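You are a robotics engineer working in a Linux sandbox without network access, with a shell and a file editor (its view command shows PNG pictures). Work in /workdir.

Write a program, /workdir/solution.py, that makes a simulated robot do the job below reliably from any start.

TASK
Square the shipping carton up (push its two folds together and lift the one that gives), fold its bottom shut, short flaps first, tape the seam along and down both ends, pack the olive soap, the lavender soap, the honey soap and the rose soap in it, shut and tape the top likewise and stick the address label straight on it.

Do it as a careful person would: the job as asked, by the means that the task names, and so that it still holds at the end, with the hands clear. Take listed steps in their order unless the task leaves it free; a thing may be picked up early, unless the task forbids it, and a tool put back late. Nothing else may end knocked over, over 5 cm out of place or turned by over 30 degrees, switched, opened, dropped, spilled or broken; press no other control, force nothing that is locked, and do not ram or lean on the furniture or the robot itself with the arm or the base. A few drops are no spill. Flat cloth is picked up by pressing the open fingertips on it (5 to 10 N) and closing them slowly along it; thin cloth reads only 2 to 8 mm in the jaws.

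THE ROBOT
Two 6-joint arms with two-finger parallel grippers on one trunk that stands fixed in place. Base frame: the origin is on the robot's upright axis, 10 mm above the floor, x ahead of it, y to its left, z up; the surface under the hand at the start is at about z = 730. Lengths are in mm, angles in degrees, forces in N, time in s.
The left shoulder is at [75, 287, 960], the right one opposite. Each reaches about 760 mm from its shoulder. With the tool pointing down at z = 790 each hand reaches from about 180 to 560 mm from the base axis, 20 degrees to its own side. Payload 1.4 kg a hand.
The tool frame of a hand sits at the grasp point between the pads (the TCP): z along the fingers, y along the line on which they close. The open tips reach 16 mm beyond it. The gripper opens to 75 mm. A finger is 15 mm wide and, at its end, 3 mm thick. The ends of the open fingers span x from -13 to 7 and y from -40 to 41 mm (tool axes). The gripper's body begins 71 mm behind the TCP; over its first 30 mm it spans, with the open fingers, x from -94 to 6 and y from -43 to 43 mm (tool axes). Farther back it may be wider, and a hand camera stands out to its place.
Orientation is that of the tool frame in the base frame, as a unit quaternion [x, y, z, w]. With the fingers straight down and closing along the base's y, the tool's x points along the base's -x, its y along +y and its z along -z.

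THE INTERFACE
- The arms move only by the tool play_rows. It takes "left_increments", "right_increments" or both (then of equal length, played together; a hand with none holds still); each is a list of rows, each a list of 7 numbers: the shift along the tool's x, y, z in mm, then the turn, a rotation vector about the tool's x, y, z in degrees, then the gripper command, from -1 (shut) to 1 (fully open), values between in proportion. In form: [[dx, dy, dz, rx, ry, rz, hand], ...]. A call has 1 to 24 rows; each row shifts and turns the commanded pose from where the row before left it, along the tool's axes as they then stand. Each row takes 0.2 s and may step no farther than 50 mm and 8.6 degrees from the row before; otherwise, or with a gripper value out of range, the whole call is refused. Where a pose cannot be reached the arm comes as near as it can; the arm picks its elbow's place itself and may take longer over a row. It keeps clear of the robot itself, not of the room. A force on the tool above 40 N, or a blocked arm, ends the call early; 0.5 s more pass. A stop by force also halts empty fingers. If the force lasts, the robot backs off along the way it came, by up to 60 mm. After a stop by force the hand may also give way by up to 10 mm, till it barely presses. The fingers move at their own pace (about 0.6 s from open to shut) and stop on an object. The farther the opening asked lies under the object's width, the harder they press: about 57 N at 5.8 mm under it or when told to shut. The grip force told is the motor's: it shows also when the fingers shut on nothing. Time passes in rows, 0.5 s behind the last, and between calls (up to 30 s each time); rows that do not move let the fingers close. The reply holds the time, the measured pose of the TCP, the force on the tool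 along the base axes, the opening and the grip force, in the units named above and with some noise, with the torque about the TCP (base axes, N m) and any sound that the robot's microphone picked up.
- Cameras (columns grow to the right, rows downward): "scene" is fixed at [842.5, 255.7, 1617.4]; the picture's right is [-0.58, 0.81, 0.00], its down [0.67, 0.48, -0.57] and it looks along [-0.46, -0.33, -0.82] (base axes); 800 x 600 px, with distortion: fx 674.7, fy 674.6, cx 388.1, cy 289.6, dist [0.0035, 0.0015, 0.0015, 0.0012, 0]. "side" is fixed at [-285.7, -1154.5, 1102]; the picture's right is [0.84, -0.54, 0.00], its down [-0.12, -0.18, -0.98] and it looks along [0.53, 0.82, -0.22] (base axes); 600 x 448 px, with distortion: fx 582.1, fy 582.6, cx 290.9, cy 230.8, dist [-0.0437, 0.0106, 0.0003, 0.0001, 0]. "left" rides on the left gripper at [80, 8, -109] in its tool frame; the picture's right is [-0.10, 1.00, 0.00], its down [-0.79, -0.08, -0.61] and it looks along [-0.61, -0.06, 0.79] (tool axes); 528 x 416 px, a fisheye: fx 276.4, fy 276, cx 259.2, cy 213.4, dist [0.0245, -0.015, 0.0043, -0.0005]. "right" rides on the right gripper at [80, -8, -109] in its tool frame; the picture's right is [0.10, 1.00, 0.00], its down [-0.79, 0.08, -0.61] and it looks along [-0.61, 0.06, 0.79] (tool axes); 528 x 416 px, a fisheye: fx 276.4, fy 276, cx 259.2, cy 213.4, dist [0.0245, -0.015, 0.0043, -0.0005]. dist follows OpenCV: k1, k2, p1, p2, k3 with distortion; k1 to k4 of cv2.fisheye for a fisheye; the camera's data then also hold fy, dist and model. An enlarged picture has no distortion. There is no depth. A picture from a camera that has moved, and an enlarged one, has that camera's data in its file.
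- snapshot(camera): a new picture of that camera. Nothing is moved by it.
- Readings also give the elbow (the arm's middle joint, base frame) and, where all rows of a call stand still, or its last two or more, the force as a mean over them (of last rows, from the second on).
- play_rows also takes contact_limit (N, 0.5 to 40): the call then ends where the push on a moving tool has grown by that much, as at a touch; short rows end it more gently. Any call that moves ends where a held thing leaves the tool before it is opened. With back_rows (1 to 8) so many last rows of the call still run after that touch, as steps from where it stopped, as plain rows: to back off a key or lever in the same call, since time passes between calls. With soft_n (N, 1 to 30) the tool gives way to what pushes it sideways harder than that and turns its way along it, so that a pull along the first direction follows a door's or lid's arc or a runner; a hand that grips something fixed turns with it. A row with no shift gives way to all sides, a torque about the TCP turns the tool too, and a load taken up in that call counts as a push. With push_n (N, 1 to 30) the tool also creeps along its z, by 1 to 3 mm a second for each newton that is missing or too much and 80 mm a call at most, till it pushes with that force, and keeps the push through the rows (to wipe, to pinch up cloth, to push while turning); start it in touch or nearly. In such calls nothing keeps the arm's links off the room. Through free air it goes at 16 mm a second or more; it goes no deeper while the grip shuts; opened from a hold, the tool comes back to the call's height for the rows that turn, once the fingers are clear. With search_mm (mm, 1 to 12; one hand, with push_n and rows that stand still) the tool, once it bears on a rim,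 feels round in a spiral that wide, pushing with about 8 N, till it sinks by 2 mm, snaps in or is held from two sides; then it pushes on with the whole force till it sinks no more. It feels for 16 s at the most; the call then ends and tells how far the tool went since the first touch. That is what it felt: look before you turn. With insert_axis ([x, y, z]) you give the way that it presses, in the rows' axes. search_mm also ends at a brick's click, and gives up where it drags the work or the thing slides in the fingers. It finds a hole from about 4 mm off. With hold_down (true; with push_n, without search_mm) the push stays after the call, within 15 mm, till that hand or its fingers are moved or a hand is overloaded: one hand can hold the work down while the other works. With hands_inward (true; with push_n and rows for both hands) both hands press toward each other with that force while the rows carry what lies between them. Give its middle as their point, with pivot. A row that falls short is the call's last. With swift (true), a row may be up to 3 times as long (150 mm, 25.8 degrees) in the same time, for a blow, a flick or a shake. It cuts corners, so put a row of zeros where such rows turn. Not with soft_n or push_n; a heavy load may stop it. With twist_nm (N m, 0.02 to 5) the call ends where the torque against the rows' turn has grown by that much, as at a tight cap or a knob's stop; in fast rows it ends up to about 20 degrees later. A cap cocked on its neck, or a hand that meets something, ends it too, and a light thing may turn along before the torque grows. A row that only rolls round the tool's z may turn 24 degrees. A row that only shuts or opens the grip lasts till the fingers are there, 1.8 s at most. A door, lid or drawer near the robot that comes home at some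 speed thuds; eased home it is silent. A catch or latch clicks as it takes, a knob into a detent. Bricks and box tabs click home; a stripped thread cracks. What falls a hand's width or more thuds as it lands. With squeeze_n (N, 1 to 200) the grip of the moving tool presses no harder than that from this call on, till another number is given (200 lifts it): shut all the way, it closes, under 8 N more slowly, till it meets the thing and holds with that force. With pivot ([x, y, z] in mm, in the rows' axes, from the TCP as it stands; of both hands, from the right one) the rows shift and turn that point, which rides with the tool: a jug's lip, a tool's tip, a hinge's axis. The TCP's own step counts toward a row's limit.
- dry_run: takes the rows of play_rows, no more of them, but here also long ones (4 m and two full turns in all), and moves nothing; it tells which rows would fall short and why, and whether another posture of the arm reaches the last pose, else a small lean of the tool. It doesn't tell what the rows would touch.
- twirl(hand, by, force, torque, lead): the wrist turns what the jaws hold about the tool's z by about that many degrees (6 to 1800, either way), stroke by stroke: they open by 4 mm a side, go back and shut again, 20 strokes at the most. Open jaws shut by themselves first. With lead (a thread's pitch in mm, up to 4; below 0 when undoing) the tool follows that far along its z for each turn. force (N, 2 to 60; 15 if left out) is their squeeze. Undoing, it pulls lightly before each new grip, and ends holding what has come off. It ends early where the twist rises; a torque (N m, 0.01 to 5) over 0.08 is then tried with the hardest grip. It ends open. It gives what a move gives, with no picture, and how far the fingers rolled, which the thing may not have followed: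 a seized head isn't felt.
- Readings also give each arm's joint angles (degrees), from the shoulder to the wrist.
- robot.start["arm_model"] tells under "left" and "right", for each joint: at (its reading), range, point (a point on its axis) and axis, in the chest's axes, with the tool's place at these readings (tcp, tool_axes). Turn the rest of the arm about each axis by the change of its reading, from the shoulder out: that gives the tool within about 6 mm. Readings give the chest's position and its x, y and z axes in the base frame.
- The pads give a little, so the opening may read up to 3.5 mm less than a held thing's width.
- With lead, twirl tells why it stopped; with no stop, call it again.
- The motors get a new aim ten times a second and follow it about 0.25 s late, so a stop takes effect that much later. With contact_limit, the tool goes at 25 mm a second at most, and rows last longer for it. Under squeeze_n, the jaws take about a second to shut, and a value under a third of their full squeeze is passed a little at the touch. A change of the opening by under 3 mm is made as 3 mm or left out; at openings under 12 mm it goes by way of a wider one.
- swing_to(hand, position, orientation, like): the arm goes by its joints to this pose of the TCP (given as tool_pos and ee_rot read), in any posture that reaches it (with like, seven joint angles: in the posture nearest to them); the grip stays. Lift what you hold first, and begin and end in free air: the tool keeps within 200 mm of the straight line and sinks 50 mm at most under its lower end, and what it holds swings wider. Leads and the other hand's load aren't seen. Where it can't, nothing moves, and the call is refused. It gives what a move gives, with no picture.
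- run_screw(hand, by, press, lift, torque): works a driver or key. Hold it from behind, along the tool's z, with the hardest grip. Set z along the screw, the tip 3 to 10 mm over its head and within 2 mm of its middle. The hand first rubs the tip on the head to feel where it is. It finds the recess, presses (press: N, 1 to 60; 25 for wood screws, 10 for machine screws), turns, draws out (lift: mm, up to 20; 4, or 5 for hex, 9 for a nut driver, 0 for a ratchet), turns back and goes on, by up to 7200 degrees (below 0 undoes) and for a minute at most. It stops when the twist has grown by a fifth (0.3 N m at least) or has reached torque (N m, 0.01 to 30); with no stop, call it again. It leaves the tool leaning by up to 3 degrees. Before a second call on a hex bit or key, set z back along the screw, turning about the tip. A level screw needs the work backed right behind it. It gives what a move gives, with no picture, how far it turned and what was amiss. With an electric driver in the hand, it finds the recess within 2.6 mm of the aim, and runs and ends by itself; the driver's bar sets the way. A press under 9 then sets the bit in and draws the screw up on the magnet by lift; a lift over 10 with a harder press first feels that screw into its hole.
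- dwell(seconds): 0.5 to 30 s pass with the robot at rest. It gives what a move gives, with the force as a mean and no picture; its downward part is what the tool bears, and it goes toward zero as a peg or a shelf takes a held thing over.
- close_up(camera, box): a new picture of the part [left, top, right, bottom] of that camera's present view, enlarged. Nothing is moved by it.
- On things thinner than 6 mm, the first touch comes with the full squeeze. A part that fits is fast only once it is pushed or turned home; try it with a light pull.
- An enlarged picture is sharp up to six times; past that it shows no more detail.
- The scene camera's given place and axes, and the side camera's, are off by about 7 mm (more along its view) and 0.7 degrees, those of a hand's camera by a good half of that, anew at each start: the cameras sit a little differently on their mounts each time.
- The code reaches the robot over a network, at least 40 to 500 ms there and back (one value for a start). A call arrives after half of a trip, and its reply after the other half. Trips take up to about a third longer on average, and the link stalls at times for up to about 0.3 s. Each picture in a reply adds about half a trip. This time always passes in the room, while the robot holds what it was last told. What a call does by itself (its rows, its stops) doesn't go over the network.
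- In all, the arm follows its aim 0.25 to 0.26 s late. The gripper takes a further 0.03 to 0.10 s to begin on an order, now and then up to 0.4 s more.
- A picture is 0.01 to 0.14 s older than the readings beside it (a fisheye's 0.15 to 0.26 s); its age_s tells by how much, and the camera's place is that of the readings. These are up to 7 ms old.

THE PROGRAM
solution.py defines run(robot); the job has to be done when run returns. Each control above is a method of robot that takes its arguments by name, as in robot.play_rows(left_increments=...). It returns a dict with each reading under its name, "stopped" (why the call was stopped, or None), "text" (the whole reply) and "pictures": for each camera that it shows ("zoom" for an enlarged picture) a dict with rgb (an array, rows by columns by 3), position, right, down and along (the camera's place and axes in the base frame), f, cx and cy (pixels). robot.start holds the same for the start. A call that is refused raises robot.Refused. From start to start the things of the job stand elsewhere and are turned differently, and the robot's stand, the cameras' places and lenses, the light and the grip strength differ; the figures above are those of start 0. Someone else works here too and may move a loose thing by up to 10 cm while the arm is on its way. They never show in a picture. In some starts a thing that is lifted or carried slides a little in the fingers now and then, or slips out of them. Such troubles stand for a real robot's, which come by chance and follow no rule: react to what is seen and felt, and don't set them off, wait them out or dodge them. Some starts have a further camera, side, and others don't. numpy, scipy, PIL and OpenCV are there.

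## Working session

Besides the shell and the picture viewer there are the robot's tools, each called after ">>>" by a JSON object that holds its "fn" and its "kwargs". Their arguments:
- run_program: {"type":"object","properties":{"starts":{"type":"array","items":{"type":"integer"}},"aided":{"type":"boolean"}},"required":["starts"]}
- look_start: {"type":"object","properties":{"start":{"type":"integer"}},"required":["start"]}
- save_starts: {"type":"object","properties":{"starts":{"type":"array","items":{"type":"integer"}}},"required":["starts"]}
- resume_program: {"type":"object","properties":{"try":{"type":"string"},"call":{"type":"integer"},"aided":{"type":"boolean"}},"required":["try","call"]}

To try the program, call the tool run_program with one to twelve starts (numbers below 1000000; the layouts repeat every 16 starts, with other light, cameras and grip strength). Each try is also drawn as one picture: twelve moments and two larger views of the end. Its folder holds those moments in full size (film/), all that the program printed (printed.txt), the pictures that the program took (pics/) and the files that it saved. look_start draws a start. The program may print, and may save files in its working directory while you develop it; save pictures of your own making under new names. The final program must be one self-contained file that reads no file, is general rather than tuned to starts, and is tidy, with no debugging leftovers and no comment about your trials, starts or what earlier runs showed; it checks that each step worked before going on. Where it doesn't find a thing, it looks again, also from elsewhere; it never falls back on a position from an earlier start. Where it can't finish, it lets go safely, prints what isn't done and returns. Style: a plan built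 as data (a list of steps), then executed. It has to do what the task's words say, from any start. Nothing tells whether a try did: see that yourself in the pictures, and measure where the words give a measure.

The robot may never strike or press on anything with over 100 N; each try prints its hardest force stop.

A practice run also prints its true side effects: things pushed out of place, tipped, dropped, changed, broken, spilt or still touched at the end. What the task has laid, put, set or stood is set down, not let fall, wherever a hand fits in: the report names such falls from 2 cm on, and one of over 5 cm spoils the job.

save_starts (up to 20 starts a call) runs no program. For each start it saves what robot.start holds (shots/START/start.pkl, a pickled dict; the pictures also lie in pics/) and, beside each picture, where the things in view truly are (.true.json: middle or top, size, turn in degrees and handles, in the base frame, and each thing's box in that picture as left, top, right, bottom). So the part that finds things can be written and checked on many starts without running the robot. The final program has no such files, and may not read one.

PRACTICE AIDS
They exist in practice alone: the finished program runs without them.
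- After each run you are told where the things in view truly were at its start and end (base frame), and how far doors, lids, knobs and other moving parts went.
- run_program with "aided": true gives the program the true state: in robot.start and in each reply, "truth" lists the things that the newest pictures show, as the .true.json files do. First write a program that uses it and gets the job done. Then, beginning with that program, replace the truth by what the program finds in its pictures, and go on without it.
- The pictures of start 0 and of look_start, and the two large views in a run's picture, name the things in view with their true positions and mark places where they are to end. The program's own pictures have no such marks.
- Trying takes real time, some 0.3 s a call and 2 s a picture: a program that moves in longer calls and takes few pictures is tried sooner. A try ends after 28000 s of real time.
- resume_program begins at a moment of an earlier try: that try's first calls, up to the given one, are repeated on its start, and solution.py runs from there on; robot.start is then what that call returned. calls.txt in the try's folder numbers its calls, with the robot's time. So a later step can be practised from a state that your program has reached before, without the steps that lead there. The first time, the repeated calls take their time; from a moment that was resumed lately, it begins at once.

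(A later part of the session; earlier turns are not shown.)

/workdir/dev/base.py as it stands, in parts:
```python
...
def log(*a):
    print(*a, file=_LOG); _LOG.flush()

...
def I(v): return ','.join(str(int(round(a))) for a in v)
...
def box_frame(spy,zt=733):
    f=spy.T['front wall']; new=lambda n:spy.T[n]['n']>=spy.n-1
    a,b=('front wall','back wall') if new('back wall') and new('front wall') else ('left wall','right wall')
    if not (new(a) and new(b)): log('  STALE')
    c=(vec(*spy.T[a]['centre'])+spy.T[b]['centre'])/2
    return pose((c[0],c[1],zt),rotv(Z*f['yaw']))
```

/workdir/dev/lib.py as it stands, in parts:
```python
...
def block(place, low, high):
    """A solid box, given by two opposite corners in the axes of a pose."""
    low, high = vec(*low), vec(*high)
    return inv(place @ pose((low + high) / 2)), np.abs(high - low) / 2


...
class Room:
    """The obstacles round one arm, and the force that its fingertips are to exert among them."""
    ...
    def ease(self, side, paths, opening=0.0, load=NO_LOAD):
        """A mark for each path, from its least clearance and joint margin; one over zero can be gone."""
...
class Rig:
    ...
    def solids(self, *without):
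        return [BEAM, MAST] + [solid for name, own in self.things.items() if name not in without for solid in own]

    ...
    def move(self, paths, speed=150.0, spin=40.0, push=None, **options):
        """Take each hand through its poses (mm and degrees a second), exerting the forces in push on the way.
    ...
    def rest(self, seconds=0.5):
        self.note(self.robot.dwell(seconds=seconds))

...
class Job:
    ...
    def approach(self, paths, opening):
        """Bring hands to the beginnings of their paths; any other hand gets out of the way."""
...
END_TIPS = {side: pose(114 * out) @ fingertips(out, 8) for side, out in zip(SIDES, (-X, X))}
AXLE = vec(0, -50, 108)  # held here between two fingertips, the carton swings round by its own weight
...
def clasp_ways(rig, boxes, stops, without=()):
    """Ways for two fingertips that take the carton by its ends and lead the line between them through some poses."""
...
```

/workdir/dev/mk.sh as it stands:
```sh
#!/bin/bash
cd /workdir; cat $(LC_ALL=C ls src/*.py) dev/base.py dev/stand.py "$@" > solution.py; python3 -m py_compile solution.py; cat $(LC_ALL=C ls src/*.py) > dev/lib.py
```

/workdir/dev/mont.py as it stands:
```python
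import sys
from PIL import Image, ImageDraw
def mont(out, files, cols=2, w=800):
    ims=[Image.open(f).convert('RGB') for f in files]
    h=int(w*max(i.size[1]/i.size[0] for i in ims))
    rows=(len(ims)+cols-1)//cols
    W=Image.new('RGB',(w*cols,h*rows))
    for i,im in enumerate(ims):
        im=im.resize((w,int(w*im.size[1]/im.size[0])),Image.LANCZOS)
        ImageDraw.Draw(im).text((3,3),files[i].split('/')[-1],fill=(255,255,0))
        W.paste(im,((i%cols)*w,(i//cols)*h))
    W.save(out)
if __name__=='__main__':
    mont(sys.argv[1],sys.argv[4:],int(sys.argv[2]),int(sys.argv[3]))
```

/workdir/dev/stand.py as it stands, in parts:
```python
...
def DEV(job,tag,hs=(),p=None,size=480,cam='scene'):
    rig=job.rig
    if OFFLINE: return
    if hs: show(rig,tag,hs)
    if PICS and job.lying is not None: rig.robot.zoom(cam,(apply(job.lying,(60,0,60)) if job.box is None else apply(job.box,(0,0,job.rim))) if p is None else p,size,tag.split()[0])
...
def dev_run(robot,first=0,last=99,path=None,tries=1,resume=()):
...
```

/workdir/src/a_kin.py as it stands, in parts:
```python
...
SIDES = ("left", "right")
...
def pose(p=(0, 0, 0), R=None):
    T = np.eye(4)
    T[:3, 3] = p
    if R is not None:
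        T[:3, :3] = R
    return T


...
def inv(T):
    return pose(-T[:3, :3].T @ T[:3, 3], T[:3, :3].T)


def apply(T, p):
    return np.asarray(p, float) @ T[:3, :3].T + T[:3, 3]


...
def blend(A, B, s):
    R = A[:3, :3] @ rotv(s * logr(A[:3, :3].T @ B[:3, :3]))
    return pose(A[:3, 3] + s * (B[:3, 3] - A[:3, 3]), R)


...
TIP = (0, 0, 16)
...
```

>>> {"fn": "resume_program", "kwargs": {"try": "068_start64", "call": 321, "aided": true}}

```text
start 64: the program ran to its end; ended at 629 s after 43 calls; force stops 0; side effects: none; picture: runs/074_start64/film.png
truly, at the start (base frame, mm): shipping carton middle [339.0, -184.0, 739.0], turned -44.0 degrees; olive soap middle [295.0, 46.0, 754.0], turned -157.0 degrees; shipping carton inside top [312.0, -213.0, 816.0], turned -44.0 degrees; lavender soap middle [471.0, 208.0, 754.0], turned -164.0 degrees; honey soap middle [444.0, 40.0, 754.0], turned -55.0 degrees; rose soap middle [320.0, 248.0, 754.0], turned 90.0 degrees; address label middle [560.0, 27.0, 812.0], turned -119.0 degrees; shipping carton left wall middle [314.0, -160.0, 745.0], turned to 2.0 degrees (shut 90.0, open 0.0); shipping carton left top flap middle [369.0, -102.0, 745.0], turned to 0.0 degrees (shut 90.0, open 0.0); shipping carton left bottom flap middle [258.0, -217.0, 745.0], turned to 0.0 degrees (shut 90.0, open 0.0); shipping carton front top flap middle [397.0, -124.0, 739.0], turned to 0.0 degrees (shut 90.0, open 0.0); shipping carton front bottom flap middle [281.0, -245.0, 739.0], turned to 0.0 degrees (shut 90.0, open 0.0); shipping carton back wall middle [447.0, -289.0, 748.0], turned to 178.0 degrees (shut 90.0, open 0.0); shipping carton back top flap middle [505.0, -228.0, 748.0], turned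 to 0.0 degrees (shut 90.0, open 0.0); shipping carton back bottom flap middle [389.0, -349.0, 748.0], turned to 0.0 degrees (shut 90.0, open 0.0); shipping carton right wall middle [472.0, -313.0, 741.0], turned to 2.0 degrees (shut 90.0, open 0.0)
truly, at the end (base frame, mm): shipping carton middle [371.0, -196.0, 859.0], turned -80.0 degrees; olive soap middle [295.0, 46.0, 754.0], turned -157.0 degrees; shipping carton inside top [447.0, -183.0, 898.0], turned -80.0 degrees; lavender soap middle [471.0, 208.0, 754.0], turned -164.0 degrees; honey soap middle [604.0, 232.0, 754.0], turned -69.0 degrees; rose soap middle [320.0, 248.0, 754.0], turned 90.0 degrees; address label middle [560.0, 27.0, 812.0], turned -119.0 degrees; shipping carton front bottom flap middle [409.0, -190.0, 904.0], turned to 90.2 degrees (shut 90.0, open 0.0); shipping carton right bottom flap middle [461.0, -258.0, 900.0], turned to 90.0 degrees (shut 90.0, open 0.0); shipping carton right wall middle [466.0, -296.0, 858.0], turned to 88.0 degrees (shut 90.0, open 0.0); shipping carton back bottom flap middle [485.0, -182.0, 904.0], turned to 90.3 degrees (shut 90.0, open 0.0); shipping carton left bottom flap middle [433.0, -113.0, 900.0], turned to 90.0 degrees (shut 90.0, open 0.0); shipping carton front top flap middle [370.0, -196.0, 775.0], turned to -0.5 degrees (shut 90.0, open 0.0); shipping carton right top flap middle [466.0, -296.0, 779.0], turned to 0.0 degrees (shut 90.0, open 0.0); shipping carton back wall middle [523.0, -175.0, 858.0], turned to 92.0 degrees (shut 90.0, open 0.0); shipping carton left wall middle [428.0, -75.0, 858.0], turned to 88.0 degrees (shut 90.0, open 0.0)
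truly, parts that move: shipping carton left wall turns from 90 (shut) to 0 (open) degrees: 2 at the start, 2 to 134.7 on the way, 88 at the end; shipping carton left top flap turns from 90 (shut) to 0 (open) degrees: 0 at the start, 0 to 4.2 on the way, 1.2 at the end; shipping carton left bottom flap turns from 90 (shut) to 0 (open) degrees: 0 at the start, 0 to 129.2 on the way, 90 at the end; shipping carton front top flap turns from 90 (shut) to 0 (open) degrees: 0 at the start, -0.5 to 1.2 on the way, -0.5 at the end; shipping carton front bottom flap turns from 90 (shut) to 0 (open) degrees: 0 at the start, -1.8 to 90.3 on the way, 90.2 at the end; shipping carton back wall turns from 90 (shut) to 0 (open) degrees: 178 at the start, 45.3 to 178 on the way, 92 at the end; shipping carton back top flap turns from 90 (shut) to 0 (open) degrees: 0 at the start, 0 to 5.4 on the way, 5.4 at the end; shipping carton back bottom flap turns from 90 (shut) to 0 (open) degrees: 0 at the start, -4.7 to 90.3 on the way, 90.3 at the end
Could not roll the carton onto its side: the carton has not rolled
```

```bash
cd /workdir; cat runs/074*/log.txt | cut -c1-130; python3 dev/mont.py dev/m.png 3 400 runs/074*/*_c.png
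```

```text
#12 [321] 562s roll the carton onto its side
  [334] carton r 418,-190,-84 d -1,-7,2 a 90,90,90,90 true 90,90,90,90 sh 87/88 q 88/1
left z 93,14,-35 x -36,58,-73 q -46,27,139,-53,-27,50
right z -75,59,-30 x -65,-74,17 q -35,38,118,34,72,0
1 0 want -116,-50,108 |l -116,-53,111 F-2,-1,1 |r 119,-49,105 F2,0,-2
1 9 want -116,-50,108 |l -111,-51,116 F-12,0,-1 |r 115,-50,108 F10,-1,1
2 9 want -116,-58,157 |l -101,-59,179 F0,0,-1 |r 104,-64,167 F1,0,0
3 9 want -116,-68,182 |l -100,-63,206 F-1,-1,0 |r 101,-72,200 F0,1,0
4 9 want -116,-31,172 |l -101,-28,193 F-2,-2,0 |r 101,-37,188 F-1,-3,0
5 9 want -116,5,156 |l -101,7,176 F-2,-3,1 |r 100,-1,173 F-1,-3,2
6 9 want -116,40,131 |l -92,43,170 F-2,-2,7 |r 97,36,166 F3,-4,9
-2 0 want -116,40,131 |l -102,45,167 F0,-1,13 |r 102,40,164 F-5,-3,12
-1 0 want -140,40,131 |l -137,37,137 F0,-1,2 |r 141,41,134 F-2,-2,0
  [356] carton r 447,-185,-85 d -1,12,-1 a 90,90,90,90 true ?,90,90,90 sh 90/88 q 86/1
  orange -1,-1,-1
  orange 1,-1,1
TROUBLE [359] the carton has not rolled @roll_box
GAVE UP
```

View /workdir/dev/m.png

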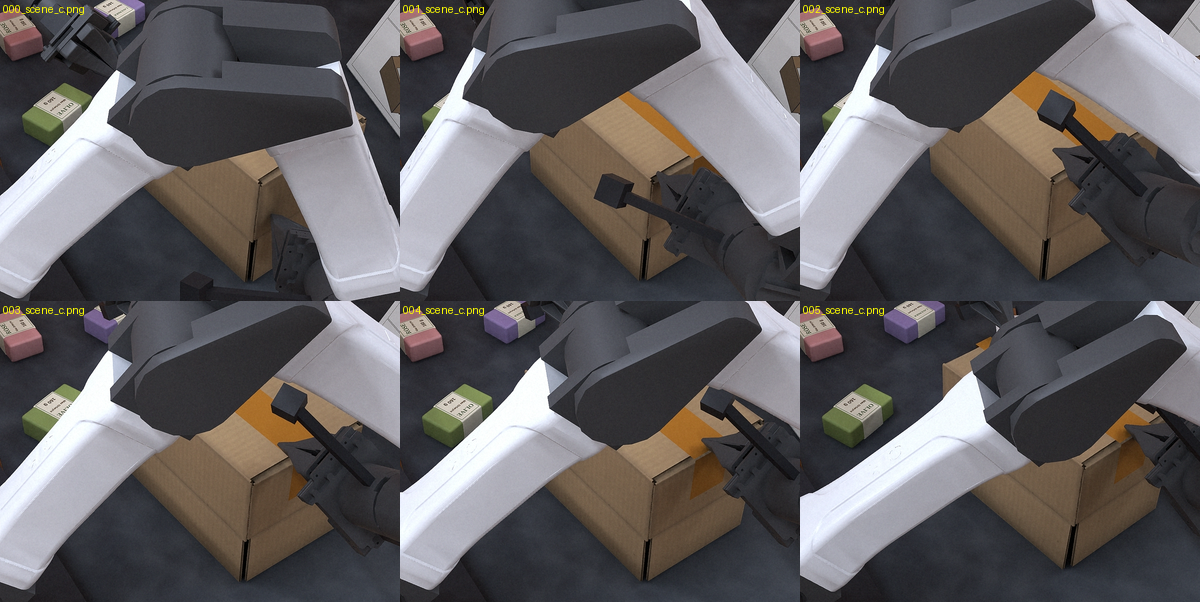

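```bash
cd /workdir; cat > dev/exp_t.py <<'E'
_clasp=clasp
def clasp(job, boxes, stops):
    if len(stops)<4: return _clasp(job,boxes,stops)
    rig, paths = job.rig, clasp_ways(job.rig, boxes, stops); along=stops[0][:3,0]
    job.approach(paths, 0); B=inv(job.box); spy=rig.robot
    rig.move({s:p[1] for s,p in paths.items()},speed=40)
    for t in np.linspace(0,1,8):
        pushes = {side: (s * 9 * along, TIP) for side, s in zip(SIDES, (1, -1))}
        poses = {side: pose(pushes[side][0]/3)@blend(path[1],path[2],t) for side, path in paths.items()}
        rig.move(poses, speed=40, spin=30, push=pushes); DEV(job,'c',(),stops[0][:3,3],600)
        log(round(t,1),*[f"|{s[0]} {I(apply(B@rig[s].pose,TIP))} F{I(B[:3,:3]@rig[s].force)}" for s in SIDES],*[n[:8]+' '+I(apply(B,spy.T[n]['centre'])) for n in ('left wall','right wall','front wall') if spy.T[n]['n']==spy.n])
    raise SystemExit
def run(robot):
    with suppress(SystemExit): dev_run(robot,tries=1,last=13,resume=[('068_start64',12)])
E
dev/mk.sh dev/exp_t.py; grep -n "def fingertips" -A12 src/*.py | cut -d- -f3-; grep -n "def leaned" -B1 -A22 src/a_kin.py | cut -d- -f2-
```

```text
src/ab_room.py:42:def fingertips(normal, slope=15):
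    """Poses that touch a plane through the origin with the very tips of the shut fingers."""
    own = np.vstack([FINGERS, PALM])
    heights = normal @ ATTITUDES @ (own[:, :3] - TIP).T - own[:, 3]
    lowest = heights[:, :8].min(1)
    rise = (heights[:, 8:] - lowest[:, None]) / np.linalg.norm(own[8:, :3] - TIP, axis=1)
    return np.array([touching(-lowest[k] * normal, ATTITUDES[k]) for k in np.flatnonzero(rise.min(1) > sn(slope))])


def placed(side, q, own):
    """Centres and radii of the arm's balls and of those that ride with the tool, at one or many postures."""
    frames = chain(side, q)
    tool = own[..., :3] @ np.swapaxes(frames[6][..., :3, :3], -1, -2) + frames[6][..., None, :3, 3]

198:def leaned(side, q, loads):
    """The joint angles to ask for so that the soft joints rest at q while the tool exerts forces at points of its own."""
    frames = chain(side, q)
    turning = np.einsum("j...ab,jb->j...a", frames[:6, ..., :3, :3], JOINT_AXES)
    torque = sum((np.cross(turning, frames[6, ..., :3, :] @ (*at, 1) - frames[:6, ..., :3, 3]) * force).sum(-1) for force, at in loads)
    return q + np.degrees(np.moveaxis(torque, 0, -1) / 1000 / JOINT_STIFFNESS)


def lean(side, T, loads):
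    q = leaned(side, inverse(side, T)[0], loads)
    q[4] = np.clip(q[4], -89, 89)
    return forward(side, q)
```

>>> {"fn": "resume_program", "kwargs": {"try": "068_start64", "call": 321, "aided": true}}

```text
start 64: the program ran to its end; ended at 605 s after 33 calls; force stops 0; side effects: none; picture: runs/075_start64/film.png
truly, at the start (base frame, mm): shipping carton middle [339.0, -184.0, 739.0], turned -44.0 degrees; olive soap middle [295.0, 46.0, 754.0], turned -157.0 degrees; shipping carton inside top [312.0, -213.0, 816.0], turned -44.0 degrees; lavender soap middle [471.0, 208.0, 754.0], turned -164.0 degrees; honey soap middle [444.0, 40.0, 754.0], turned -55.0 degrees; rose soap middle [320.0, 248.0, 754.0], turned 90.0 degrees; address label middle [560.0, 27.0, 812.0], turned -119.0 degrees; shipping carton left wall middle [314.0, -160.0, 745.0], turned to 2.0 degrees (shut 90.0, open 0.0); shipping carton left top flap middle [369.0, -102.0, 745.0], turned to 0.0 degrees (shut 90.0, open 0.0); shipping carton left bottom flap middle [258.0, -217.0, 745.0], turned to 0.0 degrees (shut 90.0, open 0.0); shipping carton front top flap middle [397.0, -124.0, 739.0], turned to 0.0 degrees (shut 90.0, open 0.0); shipping carton front bottom flap middle [281.0, -245.0, 739.0], turned to 0.0 degrees (shut 90.0, open 0.0); shipping carton back wall middle [447.0, -289.0, 748.0], turned to 178.0 degrees (shut 90.0, open 0.0); shipping carton back top flap middle [505.0, -228.0, 748.0], turned to 0.0 degrees (shut 90.0, open 0.0); shipping carton back bottom flap middle [389.0, -349.0, 748.0], turned to 0.0 degrees (shut 90.0, open 0.0); shipping carton right wall middle [472.0, -313.0, 741.0], turned to 2.0 degrees (shut 90.0, open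 0.0)
truly, at the end (base frame, mm): shipping carton middle [344.0, -194.0, 859.0], turned -84.0 degrees; olive soap middle [295.0, 46.0, 754.0], turned -157.0 degrees; shipping carton inside top [420.0, -186.0, 898.0], turned -84.0 degrees; lavender soap middle [471.0, 208.0, 754.0], turned -164.0 degrees; honey soap middle [604.0, 232.0, 754.0], turned -69.0 degrees; rose soap middle [320.0, 248.0, 754.0], turned 90.0 degrees; address label middle [560.0, 27.0, 812.0], turned -119.0 degrees; shipping carton left bottom flap middle [412.0, -116.0, 900.0], turned to 89.9 degrees (shut 90.0, open 0.0); shipping carton right bottom flap middle [429.0, -262.0, 900.0], turned to 89.9 degrees (shut 90.0, open 0.0); shipping carton left wall middle [409.0, -77.0, 859.0], turned to 88.0 degrees (shut 90.0, open 0.0); shipping carton right wall middle [432.0, -300.0, 859.0], turned to 88.0 degrees (shut 90.0, open 0.0); shipping carton front bottom flap middle [382.0, -190.0, 904.0], turned to 90.2 degrees (shut 90.0, open 0.0); shipping carton right top flap middle [432.0, -300.0, 779.0], turned to 0.0 degrees (shut 90.0, open 0.0); shipping carton back bottom flap middle [459.0, -187.0, 904.0], turned to 90.3 degrees (shut 90.0, open 0.0); shipping carton left top flap middle [409.0, -78.0, 779.0], turned to 1.2 degrees (shut 90.0, open 0.0); shipping carton front top flap middle [344.0, -194.0, 775.0], turned to 0.6 degrees (shut 90.0, open 0.0)
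truly, parts that move: shipping carton left wall turns from 90 (shut) to 0 (open) degrees: 2 at the start, 2 to 88 on the way, 88 at the end; shipping carton left top flap turns from 90 (shut) to 0 (open) degrees: 0 at the start, 0 to 1.2 on the way, 1.2 at the end; shipping carton left bottom flap turns from 90 (shut) to 0 (open) degrees: 0 at the start, 0 to 90 on the way, 89.9 at the end; shipping carton front top flap turns from 90 (shut) to 0 (open) degrees: 0 at the start, 0 to 0.6 on the way, 0.6 at the end; shipping carton front bottom flap turns from 90 (shut) to 0 (open) degrees: 0 at the start, 0 to 90.3 on the way, 90.2 at the end; shipping carton back wall turns from 90 (shut) to 0 (open) degrees: 178 at the start, 92 to 178 on the way, 92 at the end; shipping carton back top flap turns from 90 (shut) to 0 (open) degrees: 0 at the start, 0 to 0.4 on the way, 0.4 at the end; shipping carton back bottom flap turns from 90 (shut) to 0 (open) degrees: 0 at the start, 0 to 90.3 on the way, 90.3 at the end
```

```bash
cd /workdir; cat runs/075*/log.txt | cut -c1-150
```

```text
#12 [321] 562s roll the carton onto its side
[327] clasp |l 363,-68,859 e-1,13,-21 6d F-3,13,0 M-6,0,0 w0.0 |r 374,-318,856 e11,-13,-6 4d F2,-12,-1 M0,-3,-12 w0.0
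  [334] carton r 418,-190,-83 d -1,-7,3 a 90,90,90,90 true 90,90,90,90 sh 87/88 q 88/1
0.0 |l -111,-52,115 F-12,0,-1 |r 116,-50,108 F9,0,1 left wal -109,-2,120 right wa 115,4,120 front wa 2,-76,120
0.1 |l -111,-51,122 F-14,-2,-1 |r 115,-50,116 F13,0,-2 left wal -109,-1,120 right wa 115,4,120 front wa 2,-76,120
0.3 |l -112,-50,130 F-13,-1,-2 |r 114,-52,125 F15,2,-1 left wal -109,1,120 right wa 114,4,120 front wa 0,-75,120
0.4 |l -112,-51,135 F-13,1,0 |r 114,-53,131 F14,0,-2 left wal -109,1,120 right wa 114,4,120 front wa 0,-75,120
0.6 |l -112,-52,142 F-12,0,-2 |r 114,-53,137 F12,0,-1 left wal -109,1,120 right wa 114,4,120 front wa 0,-75,120
0.7 |l -112,-53,149 F-13,-1,-2 |r 114,-54,146 F11,0,0 left wal -109,0,120 right wa 115,4,120 front wa 1,-75,120
0.9 |l -112,-54,155 F-13,-1,-2 |r 115,-56,152 F13,-1,-2 left wal -108,3,120 right wa 116,4,120 front wa 1,-74,120
1.0 |l -106,-55,175 F-5,0,0 |r 111,-59,162 F6,1,0 left wal -112,5,120 right wa 111,0,120 front wa -4,-74,120
```

```bash
cd /workdir; cat > dev/exp_t.py <<'E'
_clasp=clasp
def clasp(job, boxes, stops):
    if len(stops)<4: return _clasp(job,boxes,stops)
    rig=job.rig; spy=rig.robot
    W=[(-.36,.1),(0,0),(.3,0),(.65,.1),(0,.3),(0,.6),(.35,.35),(-.3,.35),(.6,.4),(.35,.65),(-.3,.6),(.8,.2)]
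    for i,w in enumerate(W):
        DEV(job,'c',(),stops[0][:3,3],600); box=box_frame(spy,rig.table); B=inv(box); along=box[:3,0]; paths={}; ns={}
        room=Room(rig.table, rig.solids("carton") + [block(box, (-98, -79, 0), (98, 79, 171))])
        for side,out in zip(SIDES,(-X,X)):
            ways=np.array([box@pose(AXLE+24*out),box@pose(AXLE),box@pose(AXLE+25*Z)])@END_TIPS[side][:,None]
            n=-out@END_TIPS[side][:,:3,:3]; n[:,1]=abs(n[:,1]); m=room.ease(side,ways)
            k=np.where(m>6,m/200-np.linalg.norm(n[:,:2]-w,axis=1),-99).argmax(); paths[side]=ways[k]; ns[side]=n[k]
        try:
            job.approach(paths,0); rig.move({s:p[1] for s,p in paths.items()},speed=40)
            pushes = {side: (s * 9 * along, TIP) for side, s in zip(SIDES, (1, -1))}
            for k in (1,2,1):
                rig.move({side: pose(pushes[side][0]/3)@path[k] for side, path in paths.items()}, speed=50, spin=30, push=pushes)
                if k==2:
                    o=[]
                    for j in (0,1):
                        DEV(job,'c',(),stops[0][:3,3],600); o+=[n[0]+str(round(apply(B,spy.T[n]['centre'])[2]-120)) for n in ('left wall','right wall') if spy.T[n]['n']==spy.n]
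                        if not j: rig.rest(2)
                    log(*[f"|{s[0]} n {I(100*ns[s])} z{apply(B@rig[s].pose,TIP)[2]:.0f} F{I(B[:3,:3]@rig[s].force)}" for s in SIDES],*o)
            rig.move({s:p[1::-1] for s,p in paths.items()},speed=50)
        except Trouble as e: log(e)
    raise SystemExit
def run(robot):
    with suppress(SystemExit): dev_run(robot,tries=1,last=13,resume=[('068_start64',12)])
E
dev/mk.sh dev/exp_t.py
```

```text
(no output)
```

>>> {"fn": "resume_program", "kwargs": {"try": "068_start64", "call": 321, "aided": true}}

```text
start 64: the program ran to its end; ended at 857 s after 169 calls; force stops 0; side effects: none; picture: runs/076_start64/film.png
truly, at the start (base frame, mm): shipping carton middle [339.0, -184.0, 739.0], turned -44.0 degrees; olive soap middle [295.0, 46.0, 754.0], turned -157.0 degrees; shipping carton inside top [312.0, -213.0, 816.0], turned -44.0 degrees; lavender soap middle [471.0, 208.0, 754.0], turned -164.0 degrees; honey soap middle [444.0, 40.0, 754.0], turned -55.0 degrees; rose soap middle [320.0, 248.0, 754.0], turned 90.0 degrees; address label middle [560.0, 27.0, 812.0], turned -119.0 degrees; shipping carton left wall middle [314.0, -160.0, 745.0], turned to 2.0 degrees (shut 90.0, open 0.0); shipping carton left top flap middle [369.0, -102.0, 745.0], turned to 0.0 degrees (shut 90.0, open 0.0); shipping carton left bottom flap middle [258.0, -217.0, 745.0], turned to 0.0 degrees (shut 90.0, open 0.0); shipping carton front top flap middle [397.0, -124.0, 739.0], turned to 0.0 degrees (shut 90.0, open 0.0); shipping carton front bottom flap middle [281.0, -245.0, 739.0], turned to 0.0 degrees (shut 90.0, open 0.0); shipping carton back wall middle [447.0, -289.0, 748.0], turned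 to 178.0 degrees (shut 90.0, open 0.0); shipping carton back top flap middle [505.0, -228.0, 748.0], turned to 0.0 degrees (shut 90.0, open 0.0); shipping carton back bottom flap middle [389.0, -349.0, 748.0], turned to 0.0 degrees (shut 90.0, open 0.0); shipping carton right wall middle [472.0, -313.0, 741.0], turned to 2.0 degrees (shut 90.0, open 0.0)
truly, at the end (base frame, mm): shipping carton middle [342.0, -247.0, 859.0], turned -67.0 degrees; olive soap middle [295.0, 46.0, 754.0], turned -157.0 degrees; shipping carton inside top [413.0, -217.0, 898.0], turned -67.0 degrees; lavender soap middle [471.0, 208.0, 754.0], turned -164.0 degrees; honey soap middle [604.0, 232.0, 754.0], turned -69.0 degrees; rose soap middle [320.0, 248.0, 754.0], turned 90.0 degrees; address label middle [560.0, 27.0, 812.0], turned -119.0 degrees; shipping carton right wall middle [457.0, -323.0, 859.0], turned to 87.9 degrees (shut 90.0, open 0.0); shipping carton left wall middle [371.0, -116.0, 859.0], turned to 87.9 degrees (shut 90.0, open 0.0); shipping carton left top flap middle [371.0, -117.0, 779.0], turned to 1.2 degrees (shut 90.0, open 0.0); shipping carton right top flap middle [457.0, -323.0, 779.0], turned to 0.0 degrees (shut 90.0, open 0.0); shipping carton right bottom flap middle [444.0, -287.0, 901.0], turned to 89.7 degrees (shut 90.0, open 0.0); shipping carton left bottom flap middle [384.0, -152.0, 901.0], turned to 89.7 degrees (shut 90.0, open 0.0); shipping carton front bottom flap middle [377.0, -232.0, 904.0], turned to 90.0 degrees (shut 90.0, open 0.0); shipping carton front top flap middle [342.0, -247.0, 775.0], turned to 0.1 degrees (shut 90.0, open 0.0); shipping carton back bottom flap middle [451.0, -207.0, 904.0], turned to 90.0 degrees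 (shut 90.0, open 0.0)
truly, parts that move: shipping carton left wall turns from 90 (shut) to 0 (open) degrees: 2 at the start, 2 to 88 on the way, 87.9 at the end; shipping carton left top flap turns from 90 (shut) to 0 (open) degrees: 0 at the start, 0 to 1.2 on the way, 1.2 at the end; shipping carton left bottom flap turns from 90 (shut) to 0 (open) degrees: 0 at the start, 0 to 90 on the way, 89.7 at the end; shipping carton front top flap turns from 90 (shut) to 0 (open) degrees: 0 at the start, 0 to 0.7 on the way, 0.1 at the end; shipping carton front bottom flap turns from 90 (shut) to 0 (open) degrees: 0 at the start, 0 to 90.3 on the way, 90 at the end; shipping carton back wall turns from 90 (shut) to 0 (open) degrees: 178 at the start, 92 to 178 on the way, 92.1 at the end; shipping carton back top flap turns from 90 (shut) to 0 (open) degrees: 0 at the start, 0 to 0.6 on the way, 0.6 at the end; shipping carton back bottom flap turns from 90 (shut) to 0 (open) degrees: 0 at the start, 0 to 90.3 on the way, 90 at the end
```

```bash
cd /workdir; cat runs/076*/log.txt | cut -c1-150
```

```text
#12 [321] 562s roll the carton onto its side
[327] clasp |l 364,-68,859 e0,14,-21 6d F-3,13,1 M-4,2,-1 w0.0 |r 373,-317,857 e10,-13,-5 4d F1,-11,0 M0,-3,-11 w0.0
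  [334] carton r 418,-187,-83 d -3,-7,3 a 90,90,90,90 true 90,90,90,90 sh 87/88 q 88/1
|l n -36,10,93 z138 F-13,0,-2 |r n -29,47,84 z133 F13,0,-1 l0 r0 l0 r0
|l n -37,0,93 z139 F-13,1,-1 |r n -4,44,90 z131 F13,0,-1 l4 r-1 l4 r-1
|l n 41,18,90 z139 F-11,1,-2 |r n 55,2,84 z132 F13,0,-1 l0 r0 l0 r0
|l n 57,18,80 z139 F-12,1,-2 |r n 64,10,76 z133 F14,0,-1 l0 r0 l0 r0
|l n 0,37,93 z138 F-11,0,-2 |r n 2,55,84 z133 F12,0,-2 l2 r4 l3 r4
|l n 0,62,79 z137 F-13,0,-2 |r n -3,60,80 z132 F12,1,-2 l12 r13 l12 r13
|l n 38,40,84 z143 F-11,0,-2 |r n 50,43,75 z131 F13,0,-2 l9 r6 l9 r6
|l n -28,34,90 z142 F-14,0,-1 |r n -27,53,80 z130 F14,0,-2 l23 r11 l23 r11
|l n 50,43,75 z140 F-13,0,-2 |r n 62,39,68 z134 F12,0,-1 l1 r0 l1 r0
|l n 36,62,69 z140 F-13,0,-2 |r n 34,64,68 z132 F13,0,-2 l16 r10 l16 r10
|l n -27,53,80 z134 F-11,1,-2 |r n -5,66,75 z132 F12,-1,-1 l13 r12 l13 r12
|l n 57,18,80 z143 F-11,0,-2 |r n 62,39,68 z132 F14,0,-2 l2 r0 l2 r0
```

```bash
cd /workdir; wc -l src/*; cat dev/mk.sh; cat dev/exp.py
```

```text
   209 src/a_kin.py
   182 src/ab_room.py
   262 src/b_rig.py
   210 src/c_cal.py
   252 src/d_see.py
   120 src/dd_things.py
   104 src/de_carton.py
   152 src/e_job.py
   174 src/eb_square.py
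   208 src/f_flaps.py
   224 src/g_tape.py
    95 src/h_turn.py
   187 src/i_soap.py
   165 src/j_label.py
   180 src/k_site.py
    84 src/z_plan.py
  2808 total
#!/bin/bash
cd /workdir; cat $(LC_ALL=C ls src/*.py) dev/base.py dev/stand.py "$@" > solution.py; python3 -m py_compile solution.py; cat $(LC_ALL=C ls src/*.py) > dev/lib.py
def run(robot): dev_run(robot,tries=4,resume=[('063_start11',25)])
```

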